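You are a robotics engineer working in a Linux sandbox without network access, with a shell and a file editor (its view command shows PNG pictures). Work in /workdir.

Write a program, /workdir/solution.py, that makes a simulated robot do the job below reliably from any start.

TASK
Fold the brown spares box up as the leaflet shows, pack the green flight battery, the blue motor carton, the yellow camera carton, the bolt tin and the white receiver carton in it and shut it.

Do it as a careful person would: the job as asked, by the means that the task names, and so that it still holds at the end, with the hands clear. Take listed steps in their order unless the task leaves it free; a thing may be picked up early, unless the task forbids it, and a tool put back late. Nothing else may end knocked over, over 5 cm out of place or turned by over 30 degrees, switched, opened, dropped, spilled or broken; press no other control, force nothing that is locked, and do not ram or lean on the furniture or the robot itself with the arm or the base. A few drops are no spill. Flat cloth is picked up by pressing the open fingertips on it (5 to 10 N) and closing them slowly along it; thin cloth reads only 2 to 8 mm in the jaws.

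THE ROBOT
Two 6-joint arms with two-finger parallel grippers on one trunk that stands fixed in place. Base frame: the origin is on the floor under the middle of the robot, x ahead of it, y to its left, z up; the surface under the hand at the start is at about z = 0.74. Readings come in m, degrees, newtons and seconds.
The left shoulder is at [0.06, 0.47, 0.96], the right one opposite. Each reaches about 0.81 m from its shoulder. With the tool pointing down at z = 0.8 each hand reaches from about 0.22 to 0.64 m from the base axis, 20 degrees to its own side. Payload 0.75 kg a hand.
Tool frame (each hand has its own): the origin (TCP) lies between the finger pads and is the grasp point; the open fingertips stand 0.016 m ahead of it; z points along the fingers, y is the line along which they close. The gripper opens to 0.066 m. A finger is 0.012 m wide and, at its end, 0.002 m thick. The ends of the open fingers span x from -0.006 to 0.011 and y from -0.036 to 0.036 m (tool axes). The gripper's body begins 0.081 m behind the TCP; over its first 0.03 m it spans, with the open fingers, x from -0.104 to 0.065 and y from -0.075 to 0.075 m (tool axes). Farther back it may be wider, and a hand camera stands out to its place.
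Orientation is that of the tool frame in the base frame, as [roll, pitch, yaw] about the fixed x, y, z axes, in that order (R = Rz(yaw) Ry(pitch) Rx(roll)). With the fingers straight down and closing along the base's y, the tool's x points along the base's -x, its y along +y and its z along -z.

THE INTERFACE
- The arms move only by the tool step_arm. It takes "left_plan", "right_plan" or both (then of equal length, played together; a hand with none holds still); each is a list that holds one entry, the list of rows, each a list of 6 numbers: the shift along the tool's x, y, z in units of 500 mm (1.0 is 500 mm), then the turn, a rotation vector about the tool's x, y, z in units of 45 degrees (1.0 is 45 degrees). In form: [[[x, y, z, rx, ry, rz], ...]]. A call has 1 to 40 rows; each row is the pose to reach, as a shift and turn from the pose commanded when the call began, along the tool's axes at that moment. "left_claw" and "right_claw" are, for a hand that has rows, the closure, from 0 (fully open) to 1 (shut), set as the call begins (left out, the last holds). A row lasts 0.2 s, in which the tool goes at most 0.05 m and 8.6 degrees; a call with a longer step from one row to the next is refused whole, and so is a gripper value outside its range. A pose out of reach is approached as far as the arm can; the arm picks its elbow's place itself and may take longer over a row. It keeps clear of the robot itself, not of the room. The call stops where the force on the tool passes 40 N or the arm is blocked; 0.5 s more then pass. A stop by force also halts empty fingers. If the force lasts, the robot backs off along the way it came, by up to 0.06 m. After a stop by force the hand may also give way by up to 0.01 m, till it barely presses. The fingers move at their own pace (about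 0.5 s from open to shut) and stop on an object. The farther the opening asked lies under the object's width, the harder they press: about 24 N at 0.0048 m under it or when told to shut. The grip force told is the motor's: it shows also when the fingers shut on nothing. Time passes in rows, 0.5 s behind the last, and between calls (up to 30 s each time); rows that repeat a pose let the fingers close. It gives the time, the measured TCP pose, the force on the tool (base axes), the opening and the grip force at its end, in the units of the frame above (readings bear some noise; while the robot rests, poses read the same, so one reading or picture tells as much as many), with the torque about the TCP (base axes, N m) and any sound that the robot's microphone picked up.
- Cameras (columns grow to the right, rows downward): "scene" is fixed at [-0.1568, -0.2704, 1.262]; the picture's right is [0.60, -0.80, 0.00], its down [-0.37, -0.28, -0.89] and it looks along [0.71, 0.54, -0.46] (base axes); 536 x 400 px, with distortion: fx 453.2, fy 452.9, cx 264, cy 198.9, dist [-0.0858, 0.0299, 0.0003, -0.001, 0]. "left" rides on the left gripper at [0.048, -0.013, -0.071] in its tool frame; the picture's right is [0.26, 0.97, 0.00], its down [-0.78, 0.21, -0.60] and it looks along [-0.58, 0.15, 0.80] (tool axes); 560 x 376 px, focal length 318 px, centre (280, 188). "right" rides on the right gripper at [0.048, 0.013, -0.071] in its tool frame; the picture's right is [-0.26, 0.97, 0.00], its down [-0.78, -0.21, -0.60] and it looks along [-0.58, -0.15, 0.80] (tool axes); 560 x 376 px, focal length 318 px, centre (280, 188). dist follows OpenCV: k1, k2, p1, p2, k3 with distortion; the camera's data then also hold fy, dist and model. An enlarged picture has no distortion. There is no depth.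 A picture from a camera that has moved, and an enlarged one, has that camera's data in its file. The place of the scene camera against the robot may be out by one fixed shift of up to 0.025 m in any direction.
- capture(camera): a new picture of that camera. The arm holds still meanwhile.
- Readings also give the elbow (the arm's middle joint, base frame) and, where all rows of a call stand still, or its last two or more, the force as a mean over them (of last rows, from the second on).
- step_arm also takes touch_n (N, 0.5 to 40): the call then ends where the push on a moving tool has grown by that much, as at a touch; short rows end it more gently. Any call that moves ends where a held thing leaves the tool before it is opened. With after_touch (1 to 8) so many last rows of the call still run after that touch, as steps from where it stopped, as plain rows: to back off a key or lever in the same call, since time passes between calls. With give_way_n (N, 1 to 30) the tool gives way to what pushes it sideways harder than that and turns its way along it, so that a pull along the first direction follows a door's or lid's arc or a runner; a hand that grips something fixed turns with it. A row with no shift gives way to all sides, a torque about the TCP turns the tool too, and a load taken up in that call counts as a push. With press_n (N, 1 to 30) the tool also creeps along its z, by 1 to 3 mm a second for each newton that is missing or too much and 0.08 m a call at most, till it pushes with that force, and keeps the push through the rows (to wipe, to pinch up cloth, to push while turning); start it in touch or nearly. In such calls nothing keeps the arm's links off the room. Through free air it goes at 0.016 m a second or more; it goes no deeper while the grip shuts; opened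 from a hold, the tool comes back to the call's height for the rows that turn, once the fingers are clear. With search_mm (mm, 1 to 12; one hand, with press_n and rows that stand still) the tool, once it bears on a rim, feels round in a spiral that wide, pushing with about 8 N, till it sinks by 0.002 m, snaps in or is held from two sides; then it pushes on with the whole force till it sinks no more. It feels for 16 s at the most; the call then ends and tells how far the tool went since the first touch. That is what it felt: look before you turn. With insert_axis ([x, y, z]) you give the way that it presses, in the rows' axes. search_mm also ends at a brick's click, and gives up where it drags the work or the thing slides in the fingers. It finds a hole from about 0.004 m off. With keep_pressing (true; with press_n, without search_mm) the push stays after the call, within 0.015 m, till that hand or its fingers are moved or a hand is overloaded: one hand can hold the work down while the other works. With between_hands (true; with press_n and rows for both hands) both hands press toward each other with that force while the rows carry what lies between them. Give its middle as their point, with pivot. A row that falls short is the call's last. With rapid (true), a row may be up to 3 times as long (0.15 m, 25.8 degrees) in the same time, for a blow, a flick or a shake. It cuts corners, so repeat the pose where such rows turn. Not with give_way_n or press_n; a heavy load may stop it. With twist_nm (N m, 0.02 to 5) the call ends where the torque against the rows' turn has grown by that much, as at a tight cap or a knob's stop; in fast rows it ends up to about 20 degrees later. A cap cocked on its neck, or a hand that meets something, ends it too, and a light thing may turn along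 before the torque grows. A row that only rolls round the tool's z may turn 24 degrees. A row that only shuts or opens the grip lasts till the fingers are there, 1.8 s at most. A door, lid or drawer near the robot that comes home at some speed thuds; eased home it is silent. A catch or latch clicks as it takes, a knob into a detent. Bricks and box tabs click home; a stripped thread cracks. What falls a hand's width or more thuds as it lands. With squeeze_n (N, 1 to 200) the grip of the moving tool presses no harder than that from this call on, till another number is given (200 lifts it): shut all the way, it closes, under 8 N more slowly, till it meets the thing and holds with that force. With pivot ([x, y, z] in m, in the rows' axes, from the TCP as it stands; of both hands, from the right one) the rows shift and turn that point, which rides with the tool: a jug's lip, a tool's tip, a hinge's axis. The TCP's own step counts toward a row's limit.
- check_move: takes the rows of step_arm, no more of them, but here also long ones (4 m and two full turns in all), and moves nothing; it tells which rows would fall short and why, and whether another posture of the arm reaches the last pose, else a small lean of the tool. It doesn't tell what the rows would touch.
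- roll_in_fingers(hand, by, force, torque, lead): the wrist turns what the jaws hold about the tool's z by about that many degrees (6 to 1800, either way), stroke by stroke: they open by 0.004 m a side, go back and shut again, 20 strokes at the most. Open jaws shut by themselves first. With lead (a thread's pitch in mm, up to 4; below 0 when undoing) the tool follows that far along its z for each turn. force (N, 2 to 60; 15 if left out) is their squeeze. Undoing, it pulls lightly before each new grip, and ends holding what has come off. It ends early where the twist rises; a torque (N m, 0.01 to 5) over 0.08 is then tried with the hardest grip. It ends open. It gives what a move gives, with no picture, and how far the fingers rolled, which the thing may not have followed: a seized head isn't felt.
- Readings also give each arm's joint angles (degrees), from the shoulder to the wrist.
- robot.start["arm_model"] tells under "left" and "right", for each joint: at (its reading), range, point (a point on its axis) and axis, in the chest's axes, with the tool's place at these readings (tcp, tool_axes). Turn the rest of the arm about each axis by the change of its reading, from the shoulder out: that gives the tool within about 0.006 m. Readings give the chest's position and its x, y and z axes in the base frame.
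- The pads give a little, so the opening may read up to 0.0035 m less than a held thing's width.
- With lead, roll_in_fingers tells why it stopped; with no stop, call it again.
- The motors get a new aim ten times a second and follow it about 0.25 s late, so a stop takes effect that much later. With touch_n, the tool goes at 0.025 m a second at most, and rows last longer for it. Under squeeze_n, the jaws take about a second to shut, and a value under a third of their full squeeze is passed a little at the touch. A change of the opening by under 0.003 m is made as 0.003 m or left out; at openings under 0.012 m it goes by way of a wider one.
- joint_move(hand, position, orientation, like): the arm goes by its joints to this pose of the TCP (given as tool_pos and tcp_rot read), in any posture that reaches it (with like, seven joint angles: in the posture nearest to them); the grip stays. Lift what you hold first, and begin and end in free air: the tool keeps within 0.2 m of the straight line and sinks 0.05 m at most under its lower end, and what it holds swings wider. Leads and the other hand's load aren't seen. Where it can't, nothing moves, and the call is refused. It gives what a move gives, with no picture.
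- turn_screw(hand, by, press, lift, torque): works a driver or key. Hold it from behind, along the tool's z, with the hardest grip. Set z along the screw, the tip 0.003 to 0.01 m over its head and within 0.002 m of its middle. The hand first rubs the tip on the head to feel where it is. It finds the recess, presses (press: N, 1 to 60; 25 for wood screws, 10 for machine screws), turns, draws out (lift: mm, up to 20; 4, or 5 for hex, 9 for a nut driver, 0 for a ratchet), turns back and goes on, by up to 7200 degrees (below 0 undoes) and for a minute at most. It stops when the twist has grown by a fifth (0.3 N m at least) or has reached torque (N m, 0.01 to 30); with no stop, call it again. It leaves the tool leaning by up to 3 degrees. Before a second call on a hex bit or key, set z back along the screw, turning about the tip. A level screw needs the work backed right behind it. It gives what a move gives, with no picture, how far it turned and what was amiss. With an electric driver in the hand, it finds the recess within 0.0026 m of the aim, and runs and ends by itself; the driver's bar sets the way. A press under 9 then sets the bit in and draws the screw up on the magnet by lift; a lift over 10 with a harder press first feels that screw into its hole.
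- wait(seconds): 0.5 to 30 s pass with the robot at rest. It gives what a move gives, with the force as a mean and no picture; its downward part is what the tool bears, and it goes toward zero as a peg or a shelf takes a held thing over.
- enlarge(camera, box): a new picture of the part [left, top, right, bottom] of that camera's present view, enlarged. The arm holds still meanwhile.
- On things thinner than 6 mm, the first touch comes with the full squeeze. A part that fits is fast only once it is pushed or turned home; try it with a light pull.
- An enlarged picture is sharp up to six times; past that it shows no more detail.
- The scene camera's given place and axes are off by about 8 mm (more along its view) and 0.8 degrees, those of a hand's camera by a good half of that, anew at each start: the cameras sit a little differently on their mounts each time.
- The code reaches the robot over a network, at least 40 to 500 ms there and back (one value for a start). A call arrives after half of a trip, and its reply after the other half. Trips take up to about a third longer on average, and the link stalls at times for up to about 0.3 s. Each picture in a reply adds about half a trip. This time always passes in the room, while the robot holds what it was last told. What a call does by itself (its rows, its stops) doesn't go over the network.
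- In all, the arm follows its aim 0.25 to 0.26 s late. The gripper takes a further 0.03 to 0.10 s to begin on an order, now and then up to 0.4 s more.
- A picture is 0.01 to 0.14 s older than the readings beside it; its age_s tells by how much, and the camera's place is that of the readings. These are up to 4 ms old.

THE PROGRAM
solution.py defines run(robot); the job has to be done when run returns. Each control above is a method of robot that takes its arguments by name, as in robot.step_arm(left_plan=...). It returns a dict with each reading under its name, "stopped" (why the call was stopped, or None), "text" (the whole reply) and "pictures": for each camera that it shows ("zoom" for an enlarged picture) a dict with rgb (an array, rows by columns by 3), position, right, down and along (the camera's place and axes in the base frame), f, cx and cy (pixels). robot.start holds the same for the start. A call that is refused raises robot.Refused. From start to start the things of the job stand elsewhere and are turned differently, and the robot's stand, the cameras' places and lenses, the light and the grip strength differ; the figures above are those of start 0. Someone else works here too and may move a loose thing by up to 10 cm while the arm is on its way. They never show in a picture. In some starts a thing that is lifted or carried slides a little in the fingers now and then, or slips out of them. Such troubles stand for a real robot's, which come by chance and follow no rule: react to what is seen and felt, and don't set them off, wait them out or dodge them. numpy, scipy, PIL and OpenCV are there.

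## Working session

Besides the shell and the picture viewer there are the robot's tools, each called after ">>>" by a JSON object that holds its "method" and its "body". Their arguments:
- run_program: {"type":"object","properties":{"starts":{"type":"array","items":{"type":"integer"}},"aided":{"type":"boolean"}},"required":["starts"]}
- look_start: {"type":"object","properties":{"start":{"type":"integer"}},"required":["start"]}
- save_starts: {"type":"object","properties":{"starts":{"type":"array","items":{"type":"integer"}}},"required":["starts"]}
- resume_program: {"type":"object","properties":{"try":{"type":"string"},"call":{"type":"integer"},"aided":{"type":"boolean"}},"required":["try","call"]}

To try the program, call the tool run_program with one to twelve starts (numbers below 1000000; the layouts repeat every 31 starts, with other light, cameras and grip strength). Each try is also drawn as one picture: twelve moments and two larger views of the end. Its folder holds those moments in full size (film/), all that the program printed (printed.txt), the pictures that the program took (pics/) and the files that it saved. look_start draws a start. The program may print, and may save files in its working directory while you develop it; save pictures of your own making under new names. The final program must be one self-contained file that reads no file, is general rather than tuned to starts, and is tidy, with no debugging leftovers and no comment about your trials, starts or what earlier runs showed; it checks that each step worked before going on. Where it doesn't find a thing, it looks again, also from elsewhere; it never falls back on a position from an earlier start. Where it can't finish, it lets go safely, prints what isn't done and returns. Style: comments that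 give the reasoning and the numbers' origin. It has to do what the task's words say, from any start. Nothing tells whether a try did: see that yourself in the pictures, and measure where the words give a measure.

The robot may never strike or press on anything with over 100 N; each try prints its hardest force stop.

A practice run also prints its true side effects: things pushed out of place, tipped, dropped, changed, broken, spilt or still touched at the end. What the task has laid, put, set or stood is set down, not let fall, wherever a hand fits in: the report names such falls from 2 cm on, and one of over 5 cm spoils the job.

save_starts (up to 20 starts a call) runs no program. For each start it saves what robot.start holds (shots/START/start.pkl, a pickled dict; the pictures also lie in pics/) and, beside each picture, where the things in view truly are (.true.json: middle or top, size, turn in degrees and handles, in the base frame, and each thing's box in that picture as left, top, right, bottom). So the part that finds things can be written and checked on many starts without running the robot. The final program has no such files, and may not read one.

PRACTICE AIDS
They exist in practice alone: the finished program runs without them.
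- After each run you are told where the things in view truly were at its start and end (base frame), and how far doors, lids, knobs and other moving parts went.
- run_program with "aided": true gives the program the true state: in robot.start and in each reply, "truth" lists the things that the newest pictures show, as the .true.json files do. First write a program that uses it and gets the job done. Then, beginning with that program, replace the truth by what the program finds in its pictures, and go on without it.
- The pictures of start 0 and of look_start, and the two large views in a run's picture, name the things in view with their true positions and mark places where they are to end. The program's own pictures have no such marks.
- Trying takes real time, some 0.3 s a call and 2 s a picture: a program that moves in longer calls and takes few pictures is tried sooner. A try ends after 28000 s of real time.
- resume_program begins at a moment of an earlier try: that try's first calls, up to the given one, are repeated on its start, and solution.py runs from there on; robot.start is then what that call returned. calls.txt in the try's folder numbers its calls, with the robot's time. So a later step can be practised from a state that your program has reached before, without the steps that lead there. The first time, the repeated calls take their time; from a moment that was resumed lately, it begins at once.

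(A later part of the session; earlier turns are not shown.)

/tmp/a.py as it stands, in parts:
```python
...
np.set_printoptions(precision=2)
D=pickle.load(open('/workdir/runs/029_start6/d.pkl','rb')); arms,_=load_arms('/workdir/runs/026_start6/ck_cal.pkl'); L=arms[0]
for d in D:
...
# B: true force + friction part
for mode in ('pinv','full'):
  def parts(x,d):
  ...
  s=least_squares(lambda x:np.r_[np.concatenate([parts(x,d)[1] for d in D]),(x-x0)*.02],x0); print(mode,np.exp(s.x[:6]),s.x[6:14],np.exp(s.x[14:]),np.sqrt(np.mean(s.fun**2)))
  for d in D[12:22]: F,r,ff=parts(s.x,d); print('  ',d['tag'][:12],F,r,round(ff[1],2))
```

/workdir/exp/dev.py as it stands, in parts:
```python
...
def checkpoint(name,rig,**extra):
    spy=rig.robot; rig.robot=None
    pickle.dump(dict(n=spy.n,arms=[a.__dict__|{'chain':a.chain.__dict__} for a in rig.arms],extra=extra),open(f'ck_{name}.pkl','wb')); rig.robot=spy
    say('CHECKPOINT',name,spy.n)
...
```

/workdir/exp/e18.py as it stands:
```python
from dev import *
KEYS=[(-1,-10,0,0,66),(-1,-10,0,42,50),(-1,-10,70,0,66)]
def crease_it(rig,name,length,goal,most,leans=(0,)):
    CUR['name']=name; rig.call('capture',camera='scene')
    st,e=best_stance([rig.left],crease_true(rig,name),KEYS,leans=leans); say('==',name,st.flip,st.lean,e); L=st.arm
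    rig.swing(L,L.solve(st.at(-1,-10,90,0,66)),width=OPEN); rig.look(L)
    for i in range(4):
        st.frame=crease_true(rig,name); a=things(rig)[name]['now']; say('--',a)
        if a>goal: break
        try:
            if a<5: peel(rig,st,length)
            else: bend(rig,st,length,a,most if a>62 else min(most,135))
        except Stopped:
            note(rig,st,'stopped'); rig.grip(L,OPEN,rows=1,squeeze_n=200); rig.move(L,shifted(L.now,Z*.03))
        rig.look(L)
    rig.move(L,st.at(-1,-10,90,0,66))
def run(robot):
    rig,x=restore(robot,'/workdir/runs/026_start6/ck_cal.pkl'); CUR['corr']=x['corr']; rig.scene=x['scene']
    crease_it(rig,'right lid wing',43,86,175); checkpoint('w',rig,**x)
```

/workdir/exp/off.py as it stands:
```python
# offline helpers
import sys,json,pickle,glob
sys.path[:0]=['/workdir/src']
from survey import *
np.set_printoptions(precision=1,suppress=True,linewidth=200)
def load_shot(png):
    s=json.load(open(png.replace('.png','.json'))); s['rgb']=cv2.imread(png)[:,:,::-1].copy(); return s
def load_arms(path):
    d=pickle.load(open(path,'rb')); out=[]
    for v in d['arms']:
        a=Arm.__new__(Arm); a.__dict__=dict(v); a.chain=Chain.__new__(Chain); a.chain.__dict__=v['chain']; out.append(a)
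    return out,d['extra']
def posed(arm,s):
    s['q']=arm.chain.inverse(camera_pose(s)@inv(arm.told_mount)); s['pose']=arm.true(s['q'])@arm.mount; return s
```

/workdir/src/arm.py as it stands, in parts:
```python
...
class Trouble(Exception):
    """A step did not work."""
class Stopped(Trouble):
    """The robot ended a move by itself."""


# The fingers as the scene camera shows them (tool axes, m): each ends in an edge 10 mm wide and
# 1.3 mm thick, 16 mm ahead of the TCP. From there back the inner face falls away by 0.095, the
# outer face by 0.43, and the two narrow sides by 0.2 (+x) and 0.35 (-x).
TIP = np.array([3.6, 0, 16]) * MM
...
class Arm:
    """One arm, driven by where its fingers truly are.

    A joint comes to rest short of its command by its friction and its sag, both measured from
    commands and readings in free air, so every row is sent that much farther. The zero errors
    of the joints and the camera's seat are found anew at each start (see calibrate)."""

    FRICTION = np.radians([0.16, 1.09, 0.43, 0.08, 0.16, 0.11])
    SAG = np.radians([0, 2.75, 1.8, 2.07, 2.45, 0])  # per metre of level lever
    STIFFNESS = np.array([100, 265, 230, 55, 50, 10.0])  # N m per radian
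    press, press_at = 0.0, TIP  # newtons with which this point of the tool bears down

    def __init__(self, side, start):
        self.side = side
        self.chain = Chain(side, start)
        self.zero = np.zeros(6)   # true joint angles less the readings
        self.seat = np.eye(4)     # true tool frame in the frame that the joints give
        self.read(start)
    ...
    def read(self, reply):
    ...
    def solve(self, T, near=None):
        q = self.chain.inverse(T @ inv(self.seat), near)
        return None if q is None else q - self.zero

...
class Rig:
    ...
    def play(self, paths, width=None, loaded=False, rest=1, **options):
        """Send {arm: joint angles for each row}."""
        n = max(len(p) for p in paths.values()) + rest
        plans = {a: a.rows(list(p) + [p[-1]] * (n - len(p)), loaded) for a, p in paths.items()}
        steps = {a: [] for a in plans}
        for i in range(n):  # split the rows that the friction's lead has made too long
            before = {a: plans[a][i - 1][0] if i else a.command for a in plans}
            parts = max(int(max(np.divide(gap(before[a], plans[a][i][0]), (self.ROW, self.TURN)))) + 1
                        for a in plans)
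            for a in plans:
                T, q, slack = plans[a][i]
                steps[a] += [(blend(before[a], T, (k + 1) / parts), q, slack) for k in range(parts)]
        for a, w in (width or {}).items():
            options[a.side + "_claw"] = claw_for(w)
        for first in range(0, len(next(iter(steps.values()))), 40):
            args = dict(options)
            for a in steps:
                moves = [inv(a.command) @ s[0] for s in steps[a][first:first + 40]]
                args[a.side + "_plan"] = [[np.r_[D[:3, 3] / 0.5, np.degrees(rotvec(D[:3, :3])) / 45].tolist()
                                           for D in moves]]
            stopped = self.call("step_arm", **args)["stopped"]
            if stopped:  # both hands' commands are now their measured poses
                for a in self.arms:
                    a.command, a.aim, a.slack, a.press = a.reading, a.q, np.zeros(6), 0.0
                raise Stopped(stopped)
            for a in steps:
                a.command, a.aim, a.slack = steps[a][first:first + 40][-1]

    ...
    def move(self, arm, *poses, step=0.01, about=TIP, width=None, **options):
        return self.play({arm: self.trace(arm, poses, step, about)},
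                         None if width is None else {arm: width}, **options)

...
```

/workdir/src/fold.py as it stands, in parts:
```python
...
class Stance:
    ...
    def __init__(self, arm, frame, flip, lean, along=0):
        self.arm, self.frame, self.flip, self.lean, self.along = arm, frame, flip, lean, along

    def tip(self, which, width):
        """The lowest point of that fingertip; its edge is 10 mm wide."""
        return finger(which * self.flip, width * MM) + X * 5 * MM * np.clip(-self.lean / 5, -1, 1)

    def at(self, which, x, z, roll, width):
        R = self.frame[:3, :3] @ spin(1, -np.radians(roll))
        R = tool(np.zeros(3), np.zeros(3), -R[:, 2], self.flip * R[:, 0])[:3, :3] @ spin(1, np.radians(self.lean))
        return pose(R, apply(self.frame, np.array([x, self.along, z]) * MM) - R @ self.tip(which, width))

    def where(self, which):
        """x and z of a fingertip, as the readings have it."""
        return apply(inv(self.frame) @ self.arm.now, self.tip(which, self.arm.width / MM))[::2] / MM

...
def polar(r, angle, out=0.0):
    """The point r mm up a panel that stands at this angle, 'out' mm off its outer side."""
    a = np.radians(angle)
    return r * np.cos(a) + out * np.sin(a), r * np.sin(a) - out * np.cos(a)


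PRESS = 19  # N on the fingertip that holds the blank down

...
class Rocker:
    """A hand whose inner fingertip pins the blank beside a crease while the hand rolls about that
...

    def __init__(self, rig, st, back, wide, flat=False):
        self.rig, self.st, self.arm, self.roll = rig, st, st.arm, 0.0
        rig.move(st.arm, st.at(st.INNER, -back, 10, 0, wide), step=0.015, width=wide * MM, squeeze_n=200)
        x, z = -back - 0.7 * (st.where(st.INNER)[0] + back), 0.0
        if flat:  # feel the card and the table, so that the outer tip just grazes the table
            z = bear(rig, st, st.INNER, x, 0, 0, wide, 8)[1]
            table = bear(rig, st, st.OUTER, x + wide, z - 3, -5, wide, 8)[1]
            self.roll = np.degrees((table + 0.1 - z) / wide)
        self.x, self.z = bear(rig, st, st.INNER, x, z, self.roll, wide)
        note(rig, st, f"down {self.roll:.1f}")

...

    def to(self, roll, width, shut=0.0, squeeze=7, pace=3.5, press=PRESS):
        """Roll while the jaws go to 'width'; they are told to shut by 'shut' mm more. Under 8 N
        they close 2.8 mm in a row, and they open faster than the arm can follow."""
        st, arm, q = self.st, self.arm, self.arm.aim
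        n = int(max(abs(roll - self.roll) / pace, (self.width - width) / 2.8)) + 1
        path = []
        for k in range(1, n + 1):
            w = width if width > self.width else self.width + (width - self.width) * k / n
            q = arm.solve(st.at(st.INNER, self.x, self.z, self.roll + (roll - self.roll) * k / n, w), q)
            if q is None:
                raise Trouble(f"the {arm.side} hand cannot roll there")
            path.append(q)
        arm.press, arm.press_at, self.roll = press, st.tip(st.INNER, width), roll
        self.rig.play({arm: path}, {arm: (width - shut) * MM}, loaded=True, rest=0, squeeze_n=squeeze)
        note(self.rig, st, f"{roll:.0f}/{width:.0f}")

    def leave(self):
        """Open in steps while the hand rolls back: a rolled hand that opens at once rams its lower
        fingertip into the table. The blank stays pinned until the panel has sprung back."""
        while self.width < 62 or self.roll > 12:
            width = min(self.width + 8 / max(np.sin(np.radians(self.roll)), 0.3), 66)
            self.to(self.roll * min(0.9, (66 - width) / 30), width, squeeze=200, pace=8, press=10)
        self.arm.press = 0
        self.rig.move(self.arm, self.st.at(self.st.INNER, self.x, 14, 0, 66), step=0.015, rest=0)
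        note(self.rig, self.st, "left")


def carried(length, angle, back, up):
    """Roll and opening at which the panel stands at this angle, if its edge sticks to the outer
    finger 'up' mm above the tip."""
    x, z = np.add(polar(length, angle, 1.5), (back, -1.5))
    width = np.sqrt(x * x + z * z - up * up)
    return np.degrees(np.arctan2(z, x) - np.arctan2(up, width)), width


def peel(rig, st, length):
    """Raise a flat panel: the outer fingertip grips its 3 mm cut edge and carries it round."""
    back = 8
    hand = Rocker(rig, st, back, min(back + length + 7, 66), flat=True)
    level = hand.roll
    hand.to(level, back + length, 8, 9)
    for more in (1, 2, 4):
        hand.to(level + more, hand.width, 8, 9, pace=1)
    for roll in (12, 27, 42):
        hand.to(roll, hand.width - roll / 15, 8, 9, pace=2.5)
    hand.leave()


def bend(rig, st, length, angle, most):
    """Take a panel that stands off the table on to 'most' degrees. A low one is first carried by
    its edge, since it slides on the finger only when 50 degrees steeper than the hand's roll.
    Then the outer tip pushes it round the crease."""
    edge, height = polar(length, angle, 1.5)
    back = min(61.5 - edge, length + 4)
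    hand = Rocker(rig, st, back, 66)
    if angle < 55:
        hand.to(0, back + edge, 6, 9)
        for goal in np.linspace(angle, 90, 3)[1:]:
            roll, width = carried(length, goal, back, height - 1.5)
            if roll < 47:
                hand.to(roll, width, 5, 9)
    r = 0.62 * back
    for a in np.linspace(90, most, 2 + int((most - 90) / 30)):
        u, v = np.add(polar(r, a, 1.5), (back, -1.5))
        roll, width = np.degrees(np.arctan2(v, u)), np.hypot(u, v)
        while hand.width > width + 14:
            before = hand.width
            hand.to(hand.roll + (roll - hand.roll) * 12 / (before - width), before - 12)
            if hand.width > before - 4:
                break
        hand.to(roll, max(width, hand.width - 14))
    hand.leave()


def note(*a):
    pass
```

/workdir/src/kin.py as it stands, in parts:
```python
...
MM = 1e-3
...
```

>>> {"method": "resume_program", "body": {"try": "026_start6", "call": 33, "aided": true}}

```text
start 6: the program ran to its end; ended at 176 s after 61 calls; force stops 0; side effects: none; picture: runs/031_start6/film.png
truly, at the start (base frame, m): brown spares box middle [0.454, 0.377, 0.741], turned 167.0 degrees; green flight battery middle [0.484, -0.095, 0.76], turned -89.0 degrees; brown spares box inside top [0.454, 0.375, 0.743], turned 167.0 degrees; blue motor carton middle [0.354, -0.08, 0.759], turned -88.0 degrees; yellow camera carton middle [0.419, -0.132, 0.759], turned -97.0 degrees; bolt tin middle [0.544, -0.144, 0.756], turned -92.0 degrees; white receiver carton middle [0.59, -0.081, 0.756], turned -98.0 degrees; picking board middle [0.469, -0.107, 0.743], turned -92.0 degrees; brown spares box back wall middle [0.428, 0.263, 0.741], turned to -0.0 degrees (shut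 90.0, open 0.0); video goggles middle [0.414, -0.29, 0.766], turned -90.0 degrees; brown spares box lid flap middle [0.378, 0.049, 0.741], turned to 0.0 degrees (shut 90.0, open 0.0); brown spares box lid middle [0.402, 0.154, 0.741], turned to 0.0 degrees (shut 90.0, open 0.0); brown spares box right back ear middle [0.309, 0.291, 0.741], turned to 0.0 degrees (shut 90.0, open 0.0); brown spares box left back ear middle [0.547, 0.236, 0.741], turned to 0.0 degrees (shut 90.0, open 0.0); brown spares box right lid wing middle [0.293, 0.176, 0.741], turned to 0.0 degrees (shut 90.0, open 0.0); brown spares box left lid wing middle [0.511, 0.125, 0.741], turned to 0.0 degrees (shut 90.0, open 0.0)
truly, at the end (base frame, m): brown spares box middle [0.455, 0.377, 0.741], turned 167.0 degrees; green flight battery middle [0.484, -0.095, 0.76], turned -89.0 degrees; brown spares box inside top [0.454, 0.375, 0.743], turned 167.0 degrees; blue motor carton middle [0.354, -0.08, 0.759], turned -88.0 degrees; yellow camera carton middle [0.419, -0.132, 0.759], turned -97.0 degrees; bolt tin middle [0.544, -0.144, 0.756], turned -92.0 degrees; white receiver carton middle [0.59, -0.081, 0.756], turned -98.0 degrees; brown spares box left side middle [0.574, 0.349, 0.742], turned to 0.1 degrees (shut 90.0, open 0.0); brown spares box left back ear middle [0.547, 0.235, 0.742], turned to 0.1 degrees (shut 90.0, open 0.0); brown spares box left front ear middle [0.6, 0.464, 0.742], turned to 0.0 degrees (shut 90.0, open 0.0); brown spares box back wall middle [0.428, 0.263, 0.741], turned to 0.0 degrees (shut 90.0, open 0.0); brown spares box front wall middle [0.481, 0.491, 0.742], turned to 0.0 degrees (shut 90.0, open 0.0); brown spares box wall top middle [0.488, 0.519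, 0.742], turned to -0.0 degrees (shut 90.0, open 0.0); brown spares box inner wall middle [0.494, 0.547, 0.742], turned to -0.0 degrees (shut 90.0, open 0.0); brown spares box right side middle [0.336, 0.405, 0.742], turned to 0.0 degrees (shut 90.0, open 0.0); brown spares box left lid wing middle [0.511, 0.125, 0.742], turned to 0.0 degrees (shut 90.0, open 0.0)
truly, parts that move: brown spares box back wall turns from 90 (shut) to 0 (open) degrees: -0 at the start, -0.1 to 0.1 on the way, 0 at the end; brown spares box lid flap turns from 90 (shut) to 0 (open) degrees: 0 at the start, 0 to 0.1 on the way, 0.1 at the end; brown spares box lid turns from 90 (shut) to 0 (open) degrees: 0 at the start, 0 to 0.1 on the way, 0 at the end; brown spares box right back ear turns from 90 (shut) to 0 (open) degrees: 0 at the start, 0 to 0 on the way, 0 at the end; brown spares box left back ear turns from 90 (shut) to 0 (open) degrees: 0 at the start, 0 to 0.1 on the way, 0.1 at the end; brown spares box right lid wing turns from 90 (shut) to 0 (open) degrees: 0 at the start, 0 to 0.3 on the way, 0.3 at the end; brown spares box left lid wing turns from 90 (shut) to 0 (open) degrees: 0 at the start, 0 to 0 on the way, 0 at the end; brown spares box front wall turns from 90 (shut) to 0 (open) degrees: -0 at the start, -0 to -0 on the way, 0 at the end
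```

```bash
cd /workdir && W=170 ./l; cd exp; sed -i "s#D=pickle.load(open('/workdir/runs/029_start6/d.pkl','rb'))#D=pickle.load(open('/workdir/runs/029_start6/d.pkl','rb'))+pickle.load(open('/workdir/runs/031_start6/d.pkl','rb'))#; s/for mode in ('pinv','full')/for mode in ('full',)/; s/D\[12:22\]/D[39:53:2]+D[60::2]/" /tmp/a.py; python3 /tmp/a.py
```

```text
runs/031_start6
right lid wing 1 20 9.400671309898417
left side 1 20 15.029516434812866
p0 r12 [-0.6 -1.1] F=[ 9.6 -2.8 3.3] e=[-0.1, 0.2, 0.0, 0.2, -0.2] -+--++
p0 r38 [-0.8 -0.2] F=[12.5 -3.7 3.8] e=[-0.0, -0.1, 0.1, -0.1, -0.3] -+-+++
p0 r38 [0.1 0. ] F=[-13.5 4.4 -6.9] e=[-0.0, 0.3, -0.4, -0.0, 0.5] +-+---
p0 r12 [ 0.3 -0.5] F=[-11.5 4.2 -5.1] e=[-0.1, 0.2, -0.2, -0.2, 0.4] +-++--
p10 r12 [-0.6 0.4] F=[ 9.9 -6.2 19.2] e=[-0.1, -0.0, -0.1, 0.1, -0.1] -+--++
p10 r38 [-0.8 1.2] F=[ 8.4 -4.4 15.7] e=[-0.2, -0.1, -0.0, 0.1, -0.0] -+-+++
p10 r38 [-1. 1.8] F=[-12.6 3.3 4.4] e=[-0.2, -0.1, -0.2, -0.0, 0.3] +-+---
p10 r12 [-0.2 0.9] F=[-9.4 4. 4.9] e=[-0.2, 0.0, -0.2, -0.0, 0.5] +-++--
p22 r12 [-0.2 0.1] F=[11.4 -5.6 30.8] e=[-0.1, -0.0, 0.0, -0.0, -0.2] -+--++
p22 r38 [-0.8 1.1] F=[ 9.4 -2.8 28.2] e=[-0.3, 0.1, -0.3, -0.1, 0.2] -+-+++
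p22 r38 [-1.2 1.5] F=[-11.8 2.6 16.1] e=[-0.2, 0.1, -0.5, -0.2, 0.4] +-+---
p22 r12 [-0.5 0.5] F=[-9.1 2.9 17.2] e=[-0.1, 0.0, -0.3, -0.4, 0.3] +-++--
p0 r12 [-0.2 -1.8] F=[13.7 -2.2 -5.6] e=[-0.1, 0.4, -0.3, 0.2, 0.2] +-+--+
p0 r38 [-1.4 -2.5] F=[ 7. -1. -2.4] e=[-0.0, 0.3, -0.1, 0.6, -0.0] +0+-++
p0 r38 [-0.3 -1.1] F=[-2.5 -0.5 -6.2] e=[-0.0, 0.2, 0.1, -0.6, 0.3] ---+--
p0 r12 [ 0.9 -0.9] F=[-11.7 1.5 3.6] e=[-0.0, 0.1, -0.0, -0.1, -0.3] -+-++-
p10 r12 [0.2 0.8] F=[ 8.3 -1.3 8.3] e=[-0.1, 0.0, -0.3, 0.4, 0.5] +-+--+
p10 r38 [0.5 1.7] F=[-2.4 -0.3 16.2] e=[0.0, -0.2, 0.0, 0.5, 0.0] +0+-++
p10 r38 [0.4 2.2] F=[-7.4 -0.9 8.6] e=[0.3, -0.2, 0.1, -0.1, 0.6] ---+--
p10 r12 [0.9 0.7] F=[-11.2 0.9 17.9] e=[0.1, -0.1, 0.2, -0.8, -0.3] -+-++-
p22 r12 [0. 1.1] F=[ 8.7 -1.5 19.2] e=[-0.0, 0.1, -0.4, 0.4, 0.8] +-+--+
p22 r38 [-0.3 1.6] F=[-5.8 0.1 31.3] e=[0.1, -0.2, 0.2, 0.6, 0.0] +0+-++
p22 r38 [-0.5 1.8] F=[-16.6 -2. 25.8] e=[0.1, -0.3, 0.5, -0.8, 0.2] ---+--
p22 r12 [-0.1 0.4] F=[-14. -0.1 30.1] e=[0.1, -0.2, 0.5, -0.6, -0.4] -+-++-
A [135.04 178.62 305.66  78.4  199.47  82.54   0.     0.  ] 2.5975485316748768
full [178.36 187.19 273.95  71.92 128.93  10.9 ] [ 0.26  1.23  2.61  0.41  0.89  0.05 69.6   0.08] [0.58 0.14] 1.616136944046396
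   p10 r12 [-0. [-0.78  2.15 12.44] [-0.86  0.07  1.06  0.68  0.02 -0.92 -2.63 -0.09 -1.55] 2.97
   p10 r38 [-0. [-0.09 -0.15 11.91] [ 1.13 -0.9   0.18 -1.44 -0.54 -0.95 -3.51 -0.18  2.36] 3.38
   p10 r38 [-1. [ 1.43  1.3  10.  ] [ 0.13  0.02 -0.29  0.54 -0.32  1.5   0.51  1.08 -0.62] 3.44
   p10 r12 [-0. [-0.29  0.15  9.89] [ 2.06 -1.01  0.32 -1.66 -1.72  0.86  1.65  0.14 -0.32] 3.03
   p22 r25 [-0. [ 0.38  2.23 24.23] [-1.06  0.96 -0.96  1.13  1.13  0.49 -1.48  1.47 -0.05] 2.81
   p22 r45 [-1. [ 1.32 -0.03 22.1 ] [ 0.39 -0.69  0.87 -0.44 -0.62 -0.26 -1.41  0.22  0.73] 3.15
   p22 r25 [-0. [ 0.58  2.07 20.67] [ 0.3  -0.65  1.3   0.32 -1.13  0.78  0.42  0.97 -0.88] 2.92
   p10 r12 [0.2 [-1.34  1.02 10.3 ] [ 0.34 -0.36  1.58 -1.21 -0.4   0.92  2.34 -0.51 -3.39] 3.23
   p10 r38 [0.5 [-5.38  1.4  14.82] [ 0.05  0.03  0.01 -0.46 -0.51 -0.77  2.58  0.47 -1.95] 2.7
   p10 r38 [0.4 [-4.03 -0.24 12.14] [-1.63 -0.95  0.57 -0.03 -2.54  0.25  0.1  -1.38 -0.11] 2.76
   p10 r12 [0.9 [ 0.44 -0.2  11.34] [-1.67  0.26 -2.77  3.56  0.11 -1.67 -0.18  1.05 -1.24] 3.15
   p22 r25 [-0. [-9.23  1.95 25.93] [ 0.07 -0.76  4.05 -4.43  0.82  4.43 -3.78 -0.67 -0.06] 2.59
   p22 r45 [-0. [-13.63   1.94  32.57] [ 0.05  0.31  1.88 -2.79  0.76 -0.39 -2.37  0.97  0.95] 2.14
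   p22 r25 [-0. [-5.03  0.26 27.87] [-1.76 -0.42 -1.7   4.46 -2.37 -2.23  1.41  0.21  2.48] 2.44
```

```bash
cd /workdir && python3 - <<'E'
s=open('src/arm.py').read()
s=s.replace("np.array([100, 265, 230, 55, 50, 10.0])","np.array([170, 195, 300, 75, 135, 10.0])")
open('src/arm.py','w').write(s)
s=open('src/fold.py').read()
s=s.replace("PRESS = 19","PRESS = 17")
s=s.replace('''    def __init__(self, rig, st, back, wide, flat=False):
        self.rig, self.st, self.arm, self.roll = rig, st, st.arm, 0.0
        rig.move(st.arm, st.at(st.INNER, -back, 10, 0, wide), step=0.015, width=wide * MM, squeeze_n=200)
''','''    def __init__(self, rig, st, back, wide, height):
        self.rig, self.st, self.arm, self.roll = rig, st, st.arm, 0.0
        flat = height < 3
        rig.move(st.arm, st.at(st.INNER, -back, height + 18, 0, wide), st.at(st.INNER, -back, height + 8, 0, wide),
                 step=0.015, width=wide * MM, squeeze_n=200)
''')
s=s.replace("min(back + length + 7, 66), flat=True)","min(back + length + 7, 66), 0)")
s=s.replace('''        while self.width < 62 or self.roll > 12:
''','''        self.to(self.roll - 3, self.width, press=10)
        while self.width < 62 or self.roll > 12:
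''')
i=s.index('def carried'); j=s.index('def peel')
s=s[:i]+'''def carried(length, back, up, roll):
    """The opening at this roll if the panel's edge sticks to the outer finger 'up' mm above the tip."""
    a = np.radians(roll)
    along, across = back * np.cos(a), back * np.sin(a) + up
    return along + np.sqrt(max(length ** 2 - across ** 2, 0))


'''+s[j:]
i=s.index('    edge, height = polar(length, angle, 1.5)'); j=s.index('def note')
s=s[:i]+'''    edge, height = polar(length, angle, 1.5)
    back = min(61.5 - edge, length + 4)
    hand = Rocker(rig, st, back, 66, height)
    r = 0.62 * back
    ways = [np.add(polar(r, a, 1.5), (back, -3)) for a in np.linspace(90, most, 2 + int((most - 90) / 30))]
    ways = [(np.degrees(np.arctan2(v, u)), np.hypot(u, v)) for u, v in ways]
    if angle < 55:
        hand.to(0, back + edge, 6, 9)
        for roll in (22, 44):
            hand.to(roll, max(carried(length, back, height - 3, roll), hand.width - 10), 5, 9)
        ways = [(44, back * np.sin(np.radians(most)) / np.sin(np.radians(most - 44)))]
    for roll, width in ways:
        while hand.width > width + 2:
            before = hand.width
            share = min(1, 12 / (before - width))
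            hand.to(hand.roll + (roll - hand.roll) * share, before + (width - before) * share)
            if hand.width > before - 2:
                break
    hand.leave()


'''+s[j:]
open('src/fold.py','w').write(s)
E
./b exp/e18.py
```

```text
(no output)
```

>>> {"method": "resume_program", "body": {"try": "026_start6", "call": 33, "aided": true}}

```text
start 6: the program ran to its end; ended at 171 s after 58 calls; force stops 0; side effects: none; picture: runs/032_start6/film.png
truly, at the start (base frame, m): brown spares box middle [0.454, 0.377, 0.741], turned 167.0 degrees; green flight battery middle [0.484, -0.095, 0.76], turned -89.0 degrees; brown spares box inside top [0.454, 0.375, 0.743], turned 167.0 degrees; blue motor carton middle [0.354, -0.08, 0.759], turned -88.0 degrees; yellow camera carton middle [0.419, -0.132, 0.759], turned -97.0 degrees; bolt tin middle [0.544, -0.144, 0.756], turned -92.0 degrees; white receiver carton middle [0.59, -0.081, 0.756], turned -98.0 degrees; picking board middle [0.469, -0.107, 0.743], turned -92.0 degrees; brown spares box back wall middle [0.428, 0.263, 0.741], turned to -0.0 degrees (shut 90.0, open 0.0); video goggles middle [0.414, -0.29, 0.766], turned -90.0 degrees; brown spares box lid flap middle [0.378, 0.049, 0.741], turned to 0.0 degrees (shut 90.0, open 0.0); brown spares box lid middle [0.402, 0.154, 0.741], turned to 0.0 degrees (shut 90.0, open 0.0); brown spares box right back ear middle [0.309, 0.291, 0.741], turned to 0.0 degrees (shut 90.0, open 0.0); brown spares box left back ear middle [0.547, 0.236, 0.741], turned to 0.0 degrees (shut 90.0, open 0.0); brown spares box right lid wing middle [0.293, 0.176, 0.741], turned to 0.0 degrees (shut 90.0, open 0.0); brown spares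 box left lid wing middle [0.511, 0.125, 0.741], turned to 0.0 degrees (shut 90.0, open 0.0)
truly, at the end (base frame, m): brown spares box middle [0.469, 0.361, 0.741], turned 167.0 degrees; green flight battery middle [0.484, -0.095, 0.76], turned -89.0 degrees; brown spares box inside top [0.469, 0.36, 0.743], turned 167.0 degrees; blue motor carton middle [0.354, -0.08, 0.759], turned -88.0 degrees; yellow camera carton middle [0.419, -0.132, 0.759], turned -97.0 degrees; bolt tin middle [0.544, -0.144, 0.756], turned -92.0 degrees; white receiver carton middle [0.59, -0.081, 0.756], turned -98.0 degrees; brown spares box right lid wing middle [0.33, 0.155, 0.761], turned to 100.1 degrees (shut 90.0, open 0.0); brown spares box lid middle [0.417, 0.138, 0.741], turned to 0.0 degrees (shut 90.0, open 0.0); brown spares box right back ear middle [0.324, 0.275, 0.742], turned to 0.0 degrees (shut 90.0, open 0.0); brown spares box lid flap middle [0.393, 0.033, 0.742], turned to 0.7 degrees (shut 90.0, open 0.0); brown spares box back wall middle [0.443, 0.247, 0.741], turned to -0.0 degrees (shut 90.0, open 0.0); brown spares box left lid wing middle [0.526, 0.109, 0.742], turned to 0.1 degrees (shut 90.0, open 0.0); brown spares box right side middle [0.35, 0.389, 0.742], turned to 0.2 degrees (shut 90.0, open 0.0); brown spares box left back ear middle [0.562, 0.22, 0.742], turned to 0.2 degrees (shut 90.0, open 0.0); picking board middle [0.469, -0.107, 0.743], turned -92.0 degrees
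truly, parts that move: brown spares box back wall turns from 90 (shut) to 0 (open) degrees: -0 at the start, -0.3 to -0 on the way, -0 at the end; brown spares box lid flap turns from 90 (shut) to 0 (open) degrees: 0 at the start, 0 to 0.8 on the way, 0.7 at the end; brown spares box lid turns from 90 (shut) to 0 (open) degrees: 0 at the start, 0 to 0.3 on the way, 0 at the end; brown spares box right back ear turns from 90 (shut) to 0 (open) degrees: 0 at the start, -0.1 to 0 on the way, 0 at the end; brown spares box left back ear turns from 90 (shut) to 0 (open) degrees: 0 at the start, 0 to 0.2 on the way, 0.2 at the end; brown spares box right lid wing turns from 90 (shut) to 0 (open) degrees: 0 at the start, 0 to 172 on the way, 100.1 at the end; brown spares box left lid wing turns from 90 (shut) to 0 (open) degrees: 0 at the start, 0 to 0.1 on the way, 0.1 at the end; brown spares box front wall turns from 90 (shut) to 0 (open) degrees: -0 at the start, -0 to -0 on the way, -0 at the end
```

```bash
cd /workdir && W=130 ./l
```

```text
runs/032_start6
== right lid wing 1 0 15.938720777548975
-- 0.0
43 100s down -2.4: a=0.3 in=[-9.1 1.4] out=[48.9 -1.2] w=58.1 g=0.6 F=[-2. 25.] mv=-1
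44 102s -2/51: a=0.5 in=[-9. 1.] out=[42.8 -1.1] w=51.9 g=7.7 F=[ 9. 25.] mv=-0
45 103s -1/52: a=1.6 in=[-9. 1.] out=[42.9 -0.4] w=51.9 g=7.3 F=[ 9. 23.] mv=-0
46 104s -0/52: a=2.6 in=[-9.2 1.2] out=[42.7 0.5] w=51.9 g=7.2 F=[ 9. 23.] mv=-0
47 106s 2/52: a=5.5 in=[-9.2 1. ] out=[42.3 2.5] w=51.5 g=8.8 F=[10. 23.] mv=-0
48 108s 12/51: a=18.2 in=[-9.3 1.4] out=[40.6 12.1] w=51.1 g=9.0 F=[10. 23.] mv=-0
49 110s 27/49: a=36.6 in=[-9.5 2. ] out=[34.2 24.4] w=49.1 g=8.4 F=[ 9. 24.] mv=-0
50 113s 42/46: a=50.3 in=[-4.3 2.7] out=[27.1 32. ] w=42.9 g=7.6 F=[18. 25.] mv=-0
51 114s 39/43: a=21.6 in=[-3.7 2.7] out=[28.7 29. ] w=41.7 g=0.1 F=[-12. 4.] mv=-4
52 115s 15/54: a=21.6 in=[-3.5 2.2] out=[49.2 16.4] w=54.6 g=0.1 F=[-11. 3.] mv=-7
53 116s 0/66: a=21.6 in=[-3.1 1.7] out=[62.8 1.9] w=65.9 g=0.6 F=[-11. 4.] mv=-8
54 117s left: a=21.6 in=[-0.7 11.9] out=[64.8 12.2] w=65.5 g=0.1 F=[-4. -7.] mv=-7
-- 21.6
58 122s down 0.0: a=21.5 in=[-21.6 1.2] out=[43.1 1.2] w=64.7 g=0.1 F=[ 5. 28.] mv=-0
59 122s 0/62: a=21.9 in=[-21.3 1.2] out=[39.2 1.2] w=60.5 g=7.5 F=[11. 25.] mv=-0
60 125s 22/58: a=55.8 in=[-21.3 2. ] out=[29.1 21.8] w=54.2 g=1.0 F=[ 9. 21.] mv=-0
61 127s 44/49: a=86.8 in=[-15.6 2.1] out=[13.5 31. ] w=41.0 g=0.1 F=[10. 24.] mv=-0
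 STOP 62 stopped in row 5 (left hand): the held thing left the tool; the commanded pose is now the measured one
 TXT 62 stopped in row 5 (left hand): the held thing left the tool; the commanded pose is now the measured one
62 129s stopped: a=108.2 in=[-15.7 2.2] out=[ 3.9 22.3] w=28.1 g=0.1 F=[-6. 5.] mv=-0
-- 55.5
68 138s down 0.0: a=55.5 in=[-34.2 1.3] out=[31.7 0.6] w=65.9 g=0.1 F=[-4. 18.] mv=-0
69 140s 14/54: a=70.4 in=[-34.4 1.8] out=[19.5 14.6] w=55.4 g=0.0 F=[11. 15.] mv=0
70 141s 26/43: a=97.0 in=[-34.3 2. ] out=[ 4.1 20.1] w=42.5 g=0.0 F=[12. 14.] mv=0
71 143s 32/34: a=111.5 in=[-34.4 2.3] out=[-4.6 20.8] w=35.1 g=0.0 F=[17. 17.] mv=0
72 144s 33/25: a=129.2 in=[-33.6 2.6] out=[-12. 16.5] w=25.7 g=0.9 F=[17. 17.] mv=0
73 145s 30/26: a=114.8 in=[-27.7 3.1] out=[-5. 16.] w=26.1 g=1.2 F=[-12. -2.] mv=-7
74 146s 24/42: a=80.2 in=[-22.6 2.9] out=[16.5 19.6] w=42.5 g=0.5 F=[-13. -2.] mv=-14
75 148s 3/62: a=67.1 in=[-22.2 1.9] out=[40.5 4.9] w=62.8 g=0.0 F=[-9. -3.] mv=-13
76 149s left: a=67.1 in=[-24.5 21.9] out=[38.3 20.7] w=62.8 g=0.0 F=[-11. -4.] mv=-13
-- 67.1
80 154s down 0.0: a=67.1 in=[-43.9 1.1] out=[21.2 0.7] w=65.1 g=0.1 F=[-4. 19.] mv=-0
81 156s 24/53: a=95.5 in=[-44.4 1.8] out=[ 3.8 22.2] w=52.3 g=0.1 F=[13. 15.] mv=1
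82 158s 32/40: a=116.2 in=[-44.5 2. ] out=[-9.5 24. ] w=41.3 g=0.0 F=[18. 18.] mv=1
83 159s 34/38: a=123.1 in=[-44.1 1.9] out=[-13.1 22.4] w=37.1 g=0.1 F=[17. 17.] mv=0
84 161s 31/25: a=145.1 in=[-43.2 2.5] out=[-20.8 15.8] w=26.1 g=0.1 F=[-11. 7.] mv=-0
85 163s 3/17: a=172.0 in=[-43.3 4.2] out=[-26.1 5. ] w=17.2 g=1.6 F=[-8. 10.] mv=-0
86 164s -0/17: a=172.0 in=[-43.5 5.2] out=[-26.3 5.1] w=17.2 g=1.4 F=[-8. 3.] mv=-1
87 166s -0/44: a=172.0 in=[-69.3 6.2] out=[-25.6 5.4] w=43.7 g=0.1 F=[-11. 1.] mv=22
88 167s -0/66: a=172.0 in=[-90.3 6.3] out=[-25.3 5.2] w=65.1 g=0.0 F=[-12. 0.] mv=44
89 168s left: a=125.2 in=[-78.4 23.5] out=[-12.9 21.9] w=65.5 g=0.4 F=[ 2. -7.] mv=30
CHECKPOINT w 91
```

```bash
cd /workdir
python3 - <<'E'
s=open('src/fold.py').read()
i=s.index('    def to(self'); j=s.index('def carried')
s=s[:i]+'''    def to(self, roll, width, shut=0.0, squeeze=7, pace=3.5):
        """Roll while the jaws go to 'width'; they are told to shut by 'shut' mm more. Under 8 N
        they close 2.8 mm in a row, and they open faster than the arm can follow."""
        st, arm = self.st, self.arm
        for _ in range(2):
            n = int(max(abs(roll - self.roll) / pace, (self.width - width) / 2.8)) + 1
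            path = [arm.aim]
            for k in range(1, n + 1):
                w = width if width > self.width else self.width + (width - self.width) * k / n
                path.append(arm.solve(st.at(st.INNER, self.x, self.z, self.roll + (roll - self.roll) * k / n, w), path[-1]))
                if path[-1] is None:
                    raise Trouble(f"the {arm.side} hand cannot roll there")
            arm.press, arm.press_at = PRESS, st.tip(st.INNER, width)
            try:
                self.rig.play({arm: path[1:]}, {arm: (width - shut) * MM}, loaded=True, rest=0, squeeze_n=squeeze)
                self.roll = roll
                break
            except Slipped:  # the panel's edge has begun to slide on the finger, as it has to
                x, z = st.where(st.OUTER) - st.where(st.INNER)
                self.roll = np.degrees(np.arctan2(z, x))
        note(self.rig, st, f"{roll:.0f}/{width:.0f}")

    def leave(self):
        """Open in steps while the hand rolls back: a rolled hand that opens at once rams its lower
        fingertip into the table. The blank stays pinned until the panel has sprung back."""
        if self.roll > 30:
            self.to(self.roll - 3, self.width)
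        while self.width < 62 or self.roll > 14:
            width = min(self.width + min(9 / max(np.sin(np.radians(self.roll)), 0.1), 24), 66)
            self.to(min(0.9 * self.roll, 66 - width) if self.roll > 14 else self.roll, width, squeeze=200, pace=8)
        self.arm.press = 0
        self.rig.move(self.arm, self.st.at(self.st.INNER, self.x, 14, 0, 66), step=0.015, rest=0)
        note(self.rig, self.st, "left")


'''+s[j:]
s=s.replace('''    hand.to(level, back + length, 8, 9)
    for more in (1, 2, 4):
        hand.to(level + more, hand.width, 8, 9, pace=1)
    for roll in (12, 27, 42):
        hand.to(roll, hand.width - roll / 15, 8, 9, pace=2.5)
''','''    hand.to(level, back + length, 8)
    hand.to(level + 4, hand.width, 8, pace=0.7)
    for roll in (20, 42):
        hand.to(roll, hand.width - roll / 12, 6)
''')
s=s.replace("hand.to(0, back + edge, 6, 9)","hand.to(0, back + edge, 5)").replace("hand.width - 10), 5, 9)","hand.width - 10), 3)")
open('src/fold.py','w').write(s)
s=open('src/arm.py').read()
s=s.replace('''    """The robot ended a move by itself."""
''','''    """The robot ended a move by itself."""


class Slipped(Stopped):
    """What the fingers held has left them."""
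''').replace("raise Stopped(stopped)",'raise (Slipped if "left the tool" in stopped else Stopped)(stopped)')
open('src/arm.py','w').write(s)
s=open('exp/e18.py').read()
s=s.replace("def crease_it(rig,name,length,goal,most,leans=(0,)):","def crease_it(rig,name,length,goal,most,leans=(0,5,-5,10,-10,15,-15,20,-20)):")
s=s.replace("    crease_it(rig,'right lid wing',43,86,175); checkpoint('w',rig,**x)","    crease_it(rig,'left side',51.5,80,160); checkpoint('l',rig,**x)\n    crease_it(rig,'right side',51.5,80,160); checkpoint('r',rig,**x)")
s=s.replace("most if a>62 else min(most,135)","most if a>62 else min(most,140)")
open('exp/e18.py','w').write(s)
E
./b exp/e18.py
```

```text
(no output)
```

>>> {"method": "resume_program", "body": {"try": "026_start6", "call": 33, "aided": true}}

```text
start 6: the program ran to its end; ended at 264 s after 136 calls; force stops 1, the hardest at 40 N; side effects: none; picture: runs/033_start6/film.png
truly, at the start (base frame, m): brown spares box middle [0.454, 0.377, 0.741], turned 167.0 degrees; green flight battery middle [0.484, -0.095, 0.76], turned -89.0 degrees; brown spares box inside top [0.454, 0.375, 0.743], turned 167.0 degrees; blue motor carton middle [0.354, -0.08, 0.759], turned -88.0 degrees; yellow camera carton middle [0.419, -0.132, 0.759], turned -97.0 degrees; bolt tin middle [0.544, -0.144, 0.756], turned -92.0 degrees; white receiver carton middle [0.59, -0.081, 0.756], turned -98.0 degrees; picking board middle [0.469, -0.107, 0.743], turned -92.0 degrees; brown spares box back wall middle [0.428, 0.263, 0.741], turned to -0.0 degrees (shut 90.0, open 0.0); video goggles middle [0.414, -0.29, 0.766], turned -90.0 degrees; brown spares box lid flap middle [0.378, 0.049, 0.741], turned to 0.0 degrees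 (shut 90.0, open 0.0); brown spares box lid middle [0.402, 0.154, 0.741], turned to 0.0 degrees (shut 90.0, open 0.0); brown spares box right back ear middle [0.309, 0.291, 0.741], turned to 0.0 degrees (shut 90.0, open 0.0); brown spares box left back ear middle [0.547, 0.236, 0.741], turned to 0.0 degrees (shut 90.0, open 0.0); brown spares box right lid wing middle [0.293, 0.176, 0.741], turned to 0.0 degrees (shut 90.0, open 0.0); brown spares box left lid wing middle [0.511, 0.125, 0.741], turned to 0.0 degrees (shut 90.0, open 0.0)
truly, at the end (base frame, m): brown spares box middle [0.457, 0.381, 0.741], turned 169.0 degrees; green flight battery middle [0.484, -0.095, 0.76], turned -89.0 degrees; brown spares box inside top [0.456, 0.379, 0.743], turned 169.0 degrees; blue motor carton middle [0.354, -0.08, 0.759], turned -88.0 degrees; yellow camera carton middle [0.419, -0.132, 0.759], turned -97.0 degrees; bolt tin middle [0.544, -0.144, 0.756], turned -92.0 degrees; white receiver carton middle [0.59, -0.081, 0.756], turned -98.0 degrees; brown spares box right side middle [0.339, 0.404, 0.752], turned to 25.1 degrees (shut 90.0, open 0.0); brown spares box right front ear middle [0.362, 0.519, 0.752], turned to 0.3 degrees (shut 90.0, open 0.0); brown spares box right back ear middle [0.317, 0.289, 0.753], turned to 0.4 degrees (shut 90.0, open 0.0); brown spares box front wall middle [0.48, 0.496, 0.742], turned to 0.2 degrees (shut 90.0, open 0.0); brown spares box back wall middle [0.434, 0.266, 0.741], turned to -0.0 degrees (shut 90.0, open 0.0); brown spares box wall top middle [0.485, 0.524, 0.742], turned to -0.1 degrees (shut 90.0, open 0.0); brown spares box inner wall middle [0.491, 0.552, 0.742], turned to -0.0 degrees (shut 90.0, open 0.0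); brown spares box right lid wing middle [0.301, 0.174, 0.742], turned to 0.2 degrees (shut 90.0, open 0.0); brown spares box left side middle [0.577, 0.357, 0.742], turned to 0.4 degrees (shut 90.0, open 0.0)
truly, parts that move: brown spares box back wall turns from 90 (shut) to 0 (open) degrees: -0 at the start, -0 to 0.1 on the way, -0 at the end; brown spares box lid flap turns from 90 (shut) to 0 (open) degrees: 0 at the start, 0 to 0 on the way, 0 at the end; brown spares box lid turns from 90 (shut) to 0 (open) degrees: 0 at the start, 0 to 0 on the way, 0 at the end; brown spares box right back ear turns from 90 (shut) to 0 (open) degrees: 0 at the start, 0 to 0.5 on the way, 0.4 at the end; brown spares box left back ear turns from 90 (shut) to 0 (open) degrees: 0 at the start, 0 to 0.5 on the way, 0.4 at the end; brown spares box right lid wing turns from 90 (shut) to 0 (open) degrees: 0 at the start, 0 to 0.2 on the way, 0.2 at the end; brown spares box left lid wing turns from 90 (shut) to 0 (open) degrees: 0 at the start, 0 to 0.1 on the way, 0.1 at the end; brown spares box front wall turns from 90 (shut) to 0 (open) degrees: -0 at the start, -0 to 0.3 on the way, 0.2 at the end
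```

```bash
cd /workdir && W=130 ./l | sed 's/ in=/ /; s/ out=//'
```

```text
runs/033_start6
== left side 1 20 11.761675868925538
-- 0.0
43 101s down -2.3: a=0.1 [-7.3 -0.8][58.6 -3.3] w=65.9 g=0.1 F=[ 8. 25.] mv=0
44 102s -2/60: a=0.1 [-7.7 -0.3][51.1 -3. ] w=58.9 g=3.6 F=[ 9. 12.] mv=0
45 104s 2/59: a=4.6 [-7.6 -0.3][50.9 1. ] w=58.5 g=5.6 F=[13. 13.] mv=0
46 106s 20/57: a=0.1 [-8. 0.6][40.9 18. ] w=51.9 g=0.0 F=[ 3. 16.] mv=1
47 108s 42/48: a=0.1 [-8.3 1.3][22.1 28.3] w=40.6 g=0.1 F=[ 2. 18.] mv=2
48 109s 39/41: a=0.1 [-8.3 1.3][22.5 26.5] w=39.8 g=0.1 F=[-6. 21.] mv=3
49 111s 12/54: a=0.1 [-7.9 0. ][43.6 11.1] w=52.6 g=0.0 F=[-10. 23.] mv=2
50 112s 12/66: a=0.3 [-8.2 0.1][55.9 13.3] w=65.5 g=0.0 F=[-16. 25.] mv=-0
51 113s left: a=0.3 [-6.1 14.4][59.8 14.9] w=65.9 g=0.1 F=[-15. 2.] mv=-0
-- 0.3
59 120s down -2.5: a=0.3 [-7.1 -0.8][58.3 -3.6] w=65.5 g=0.0 F=[ 9. 27.] mv=0
60 122s -2/60: a=0.3 [-6.9 -0.5][51.1 -3.1] w=58.1 g=6.2 F=[ 8. 14.] mv=0
61 124s 2/58: a=4.4 [-7. -0.1][50.7 0.9] w=57.7 g=5.8 F=[13. 14.] mv=0
62 126s 20/56: a=0.1 [-7.5 0.4][41. 17.4] w=51.5 g=0.1 F=[ 6. 15.] mv=0
63 128s 42/48: a=0.1 [-8.1 1.6][21.7 28.1] w=39.8 g=0.1 F=[-2. 20.] mv=2
64 129s 39/40: a=0.1 [-7.9 1.3][22.5 26.4] w=39.4 g=0.0 F=[-12. 23.] mv=2
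65 130s 12/54: a=0.1 [-7.5 -0.1][44.2 11.5] w=53.0 g=0.0 F=[-11. 24.] mv=2
 STOP 66 stopped in row 1 (left hand): the force on the tool passed its limit at 40 N (the readings are from after the stop); the 
66 131s stopped: a=0.3 [-8.1 1.2][52.8 15.2] w=62.4 g=0.1 F=[ 2. -2.] mv=1
-- 0.3
76 142s down -0.9: a=0.3 [-10.5 -0.3][54.6 -0.8] w=65.1 g=0.1 F=[ 1. 15.] mv=-0
77 144s -1/60: a=0.7 [-10.2 0.2][50.6 -0.1] w=60.8 g=6.3 F=[17. 6.] mv=0
78 145s 3/61: a=0.2 [-10.4 0.2][42.5 2.8] w=53.0 g=1.7 F=[12. 8.] mv=1
79 147s 20/51: a=0.2 [-10.4 0.9][31.5 16. ] w=44.5 g=0.0 F=[11. 6.] mv=1
80 149s 42/41: a=0.2 [-10.9 1.7][14. 24.] w=33.5 g=0.0 F=[ 4. 15.] mv=2
81 150s 39/34: a=0.2 [-10.5 1.7][15. 22.8] w=33.1 g=0.0 F=[-4. 14.] mv=2
82 151s 19/47: a=0.2 [-10.5 0.7][33. 15.9] w=46.0 g=0.1 F=[-9. 16.] mv=0
83 153s 0/66: a=0.3 [-10.9 -0.5][55. -0.5] w=65.9 g=0.2 F=[-17. 18.] mv=-3
84 154s left: a=0.3 [-4.8 21.4][61.1 22.6] w=65.9 g=0.1 F=[-2. -5.] mv=-2
-- 0.3
92 161s down -1.9: a=0.3 [-9.2 -0.5][56.2 -2. ] w=65.5 g=0.0 F=[ 7. 15.] mv=-1
93 163s -2/60: a=0.9 [-9.1 0. ][51. -1.6] w=60.1 g=6.1 F=[15. 7.] mv=-1
94 165s 2/60: a=5.6 [-9.6 0.1][50.5 2.6] w=60.1 g=6.0 F=[16. 7.] mv=-1
95 166s 20/58: a=0.0 [-10. 1.1][40.2 19.4] w=53.4 g=0.0 F=[11. 6.] mv=0
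96 169s 42/50: a=0.0 [-10.4 1.9][21.5 30.6] w=42.9 g=0.1 F=[ 6. 10.] mv=1
97 170s 39/43: a=0.0 [-10.1 1.8][22.4 28.5] w=42.1 g=0.0 F=[-6. 14.] mv=0
98 171s 10/56: a=0.5 [-9.5 0.2][45.4 9.8] w=55.8 g=0.1 F=[-11. 17.] mv=-1
99 173s 10/66: a=0.5 [-10.1 0. ][54.8 10.9] w=65.9 g=0.2 F=[-13. 19.] mv=-2
100 174s left: a=0.5 [-3.4 23.8][62.5 25.5] w=65.9 g=0.0 F=[-15. 2.] mv=-2
CHECKPOINT l 102
== right side 1 15 17.0
-- 0.1
112 192s down -2.2: a=0.1 [-7.5 0.8][58.4 -1.9] w=65.9 g=0.2 F=[ 5. 17.] mv=1
113 193s -2/60: a=0.1 [-7.2 0.5][57.5 -2. ] w=64.7 g=5.4 F=[12. 21.] mv=1
114 195s 2/65: a=0.0 [-6.6 0.8][50.3 2.2] w=56.9 g=1.2 F=[ 5. 11.] mv=3
115 197s 20/55: a=0.0 [-6.6 1.3][39.6 17.8] w=49.1 g=0.1 F=[ 8. 14.] mv=3
116 199s 42/46: a=0.0 [-7.1 2. ][22.8 28.8] w=40.2 g=0.0 F=[14. 13.] mv=4
117 200s 39/40: a=0.1 [-7.4 2.1][23.7 27.6] w=40.2 g=0.1 F=[-6. 5.] mv=3
118 201s 11/55: a=0.3 [-7. 1.4][46.1 12.3] w=54.2 g=0.5 F=[-10. -1.] mv=-0
119 202s 11/66: a=0.3 [-6.6 1.5][58. 14.4] w=65.9 g=0.1 F=[-11. -1.] mv=-1
120 203s left: a=0.3 [-11. 20.3][54.9 18.9] w=65.9 g=0.0 F=[-9. -5.] mv=-0
-- 0.3
128 211s down -2.1: a=0.3 [-8. 0.7][57.8 -1.9] w=65.9 g=0.1 F=[ 3. 15.] mv=-0
129 212s -2/60: a=0.6 [-7.8 0.6][52.3 -1.3] w=60.1 g=6.1 F=[10. 19.] mv=2
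130 214s 2/60: a=5.1 [-7.8 0.5][52.3 2.6] w=60.1 g=5.8 F=[10. 17.] mv=2
131 216s 20/58: a=2.3 [-7.8 1.4][41.4 19. ] w=52.3 g=0.1 F=[ 5. 12.] mv=2
132 218s 42/49: a=2.3 [-8.1 1.8][23.6 30.1] w=42.5 g=0.1 F=[11. 13.] mv=3
133 219s 39/42: a=2.3 [-8.2 1.8][24.4 28.5] w=42.1 g=0.0 F=[-6. 5.] mv=3
134 220s 10/56: a=2.6 [-7.3 1.1][48.5 10.6] w=56.6 g=0.6 F=[-11. -0.] mv=-1
135 221s 10/66: a=2.6 [-7.3 1.3][57.8 11.8] w=65.9 g=0.4 F=[-11. -1.] mv=-1
136 222s left: a=2.6 [-11.6 19.7][53.9 18.7] w=65.5 g=0.2 F=[-9. -7.] mv=-0
-- 2.6
144 230s down -2.2: a=2.6 [-8.7 1. ][56.3 -1.8] w=65.1 g=0.1 F=[ 1. 12.] mv=0
145 231s -2/60: a=2.7 [-8.6 0.7][52.2 -1.5] w=60.8 g=6.5 F=[ 8. 16.] mv=2
146 233s 2/61: a=7.4 [-8.5 0.4][52. 2.3] w=60.5 g=5.3 F=[ 9. 18.] mv=2
147 236s 20/59: a=3.9 [-8.3 1.4][41.2 19.2] w=52.6 g=0.0 F=[ 6. 11.] mv=2
148 238s 42/49: a=3.9 [-8.4 2. ][22.2 29.3] w=41.0 g=0.0 F=[12. 11.] mv=4
149 239s 39/41: a=3.9 [-8.7 2. ][22.7 27.7] w=40.6 g=0.0 F=[-7. 4.] mv=2
150 240s 11/55: a=4.1 [-8.3 1.4][45.7 12.2] w=55.0 g=0.5 F=[-10. -1.] mv=-0
151 241s 11/66: a=4.1 [-8.1 1.4][56.6 13.8] w=65.9 g=0.1 F=[-11. -0.] mv=-0
152 242s left: a=4.1 [-12.5 19.5][53.4 18.1] w=65.9 g=0.1 F=[-9. -6.] mv=1
-- 4.1
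160 250s down -2.1: a=4.1 [-9. 0.7][56.8 -2. ] w=65.9 g=0.1 F=[ 1. 14.] mv=0
161 252s -2/60: a=4.1 [-8.5 0.4][52.2 -1.6] w=60.8 g=6.3 F=[ 9. 17.] mv=1
162 253s 2/61: a=8.7 [-8.8 0.4][51.9 2.3] w=60.8 g=6.1 F=[ 9. 16.] mv=1
163 255s 20/59: a=31.1 [-9.2 1. ][46.5 21.3] w=59.3 g=6.5 F=[11. 17.] mv=1
164 258s 42/56: a=55.3 [-6.1 2.2][32.8 37.7] w=52.6 g=5.4 F=[16. 18.] mv=1
165 258s 39/53: a=47.9 [-2.7 2.3][36.8 34.7] w=51.1 g=3.0 F=[-6. 4.] mv=-4
166 260s 1/65: a=25.1 [-1.8 1. ][63.7 1.8] w=65.5 g=1.0 F=[-11. -1.] mv=-7
167 261s left: a=25.1 [-6. 19.2][59.1 17.8] w=65.1 g=0.0 F=[-8. -8.] mv=-7
CHECKPOINT r 169
```

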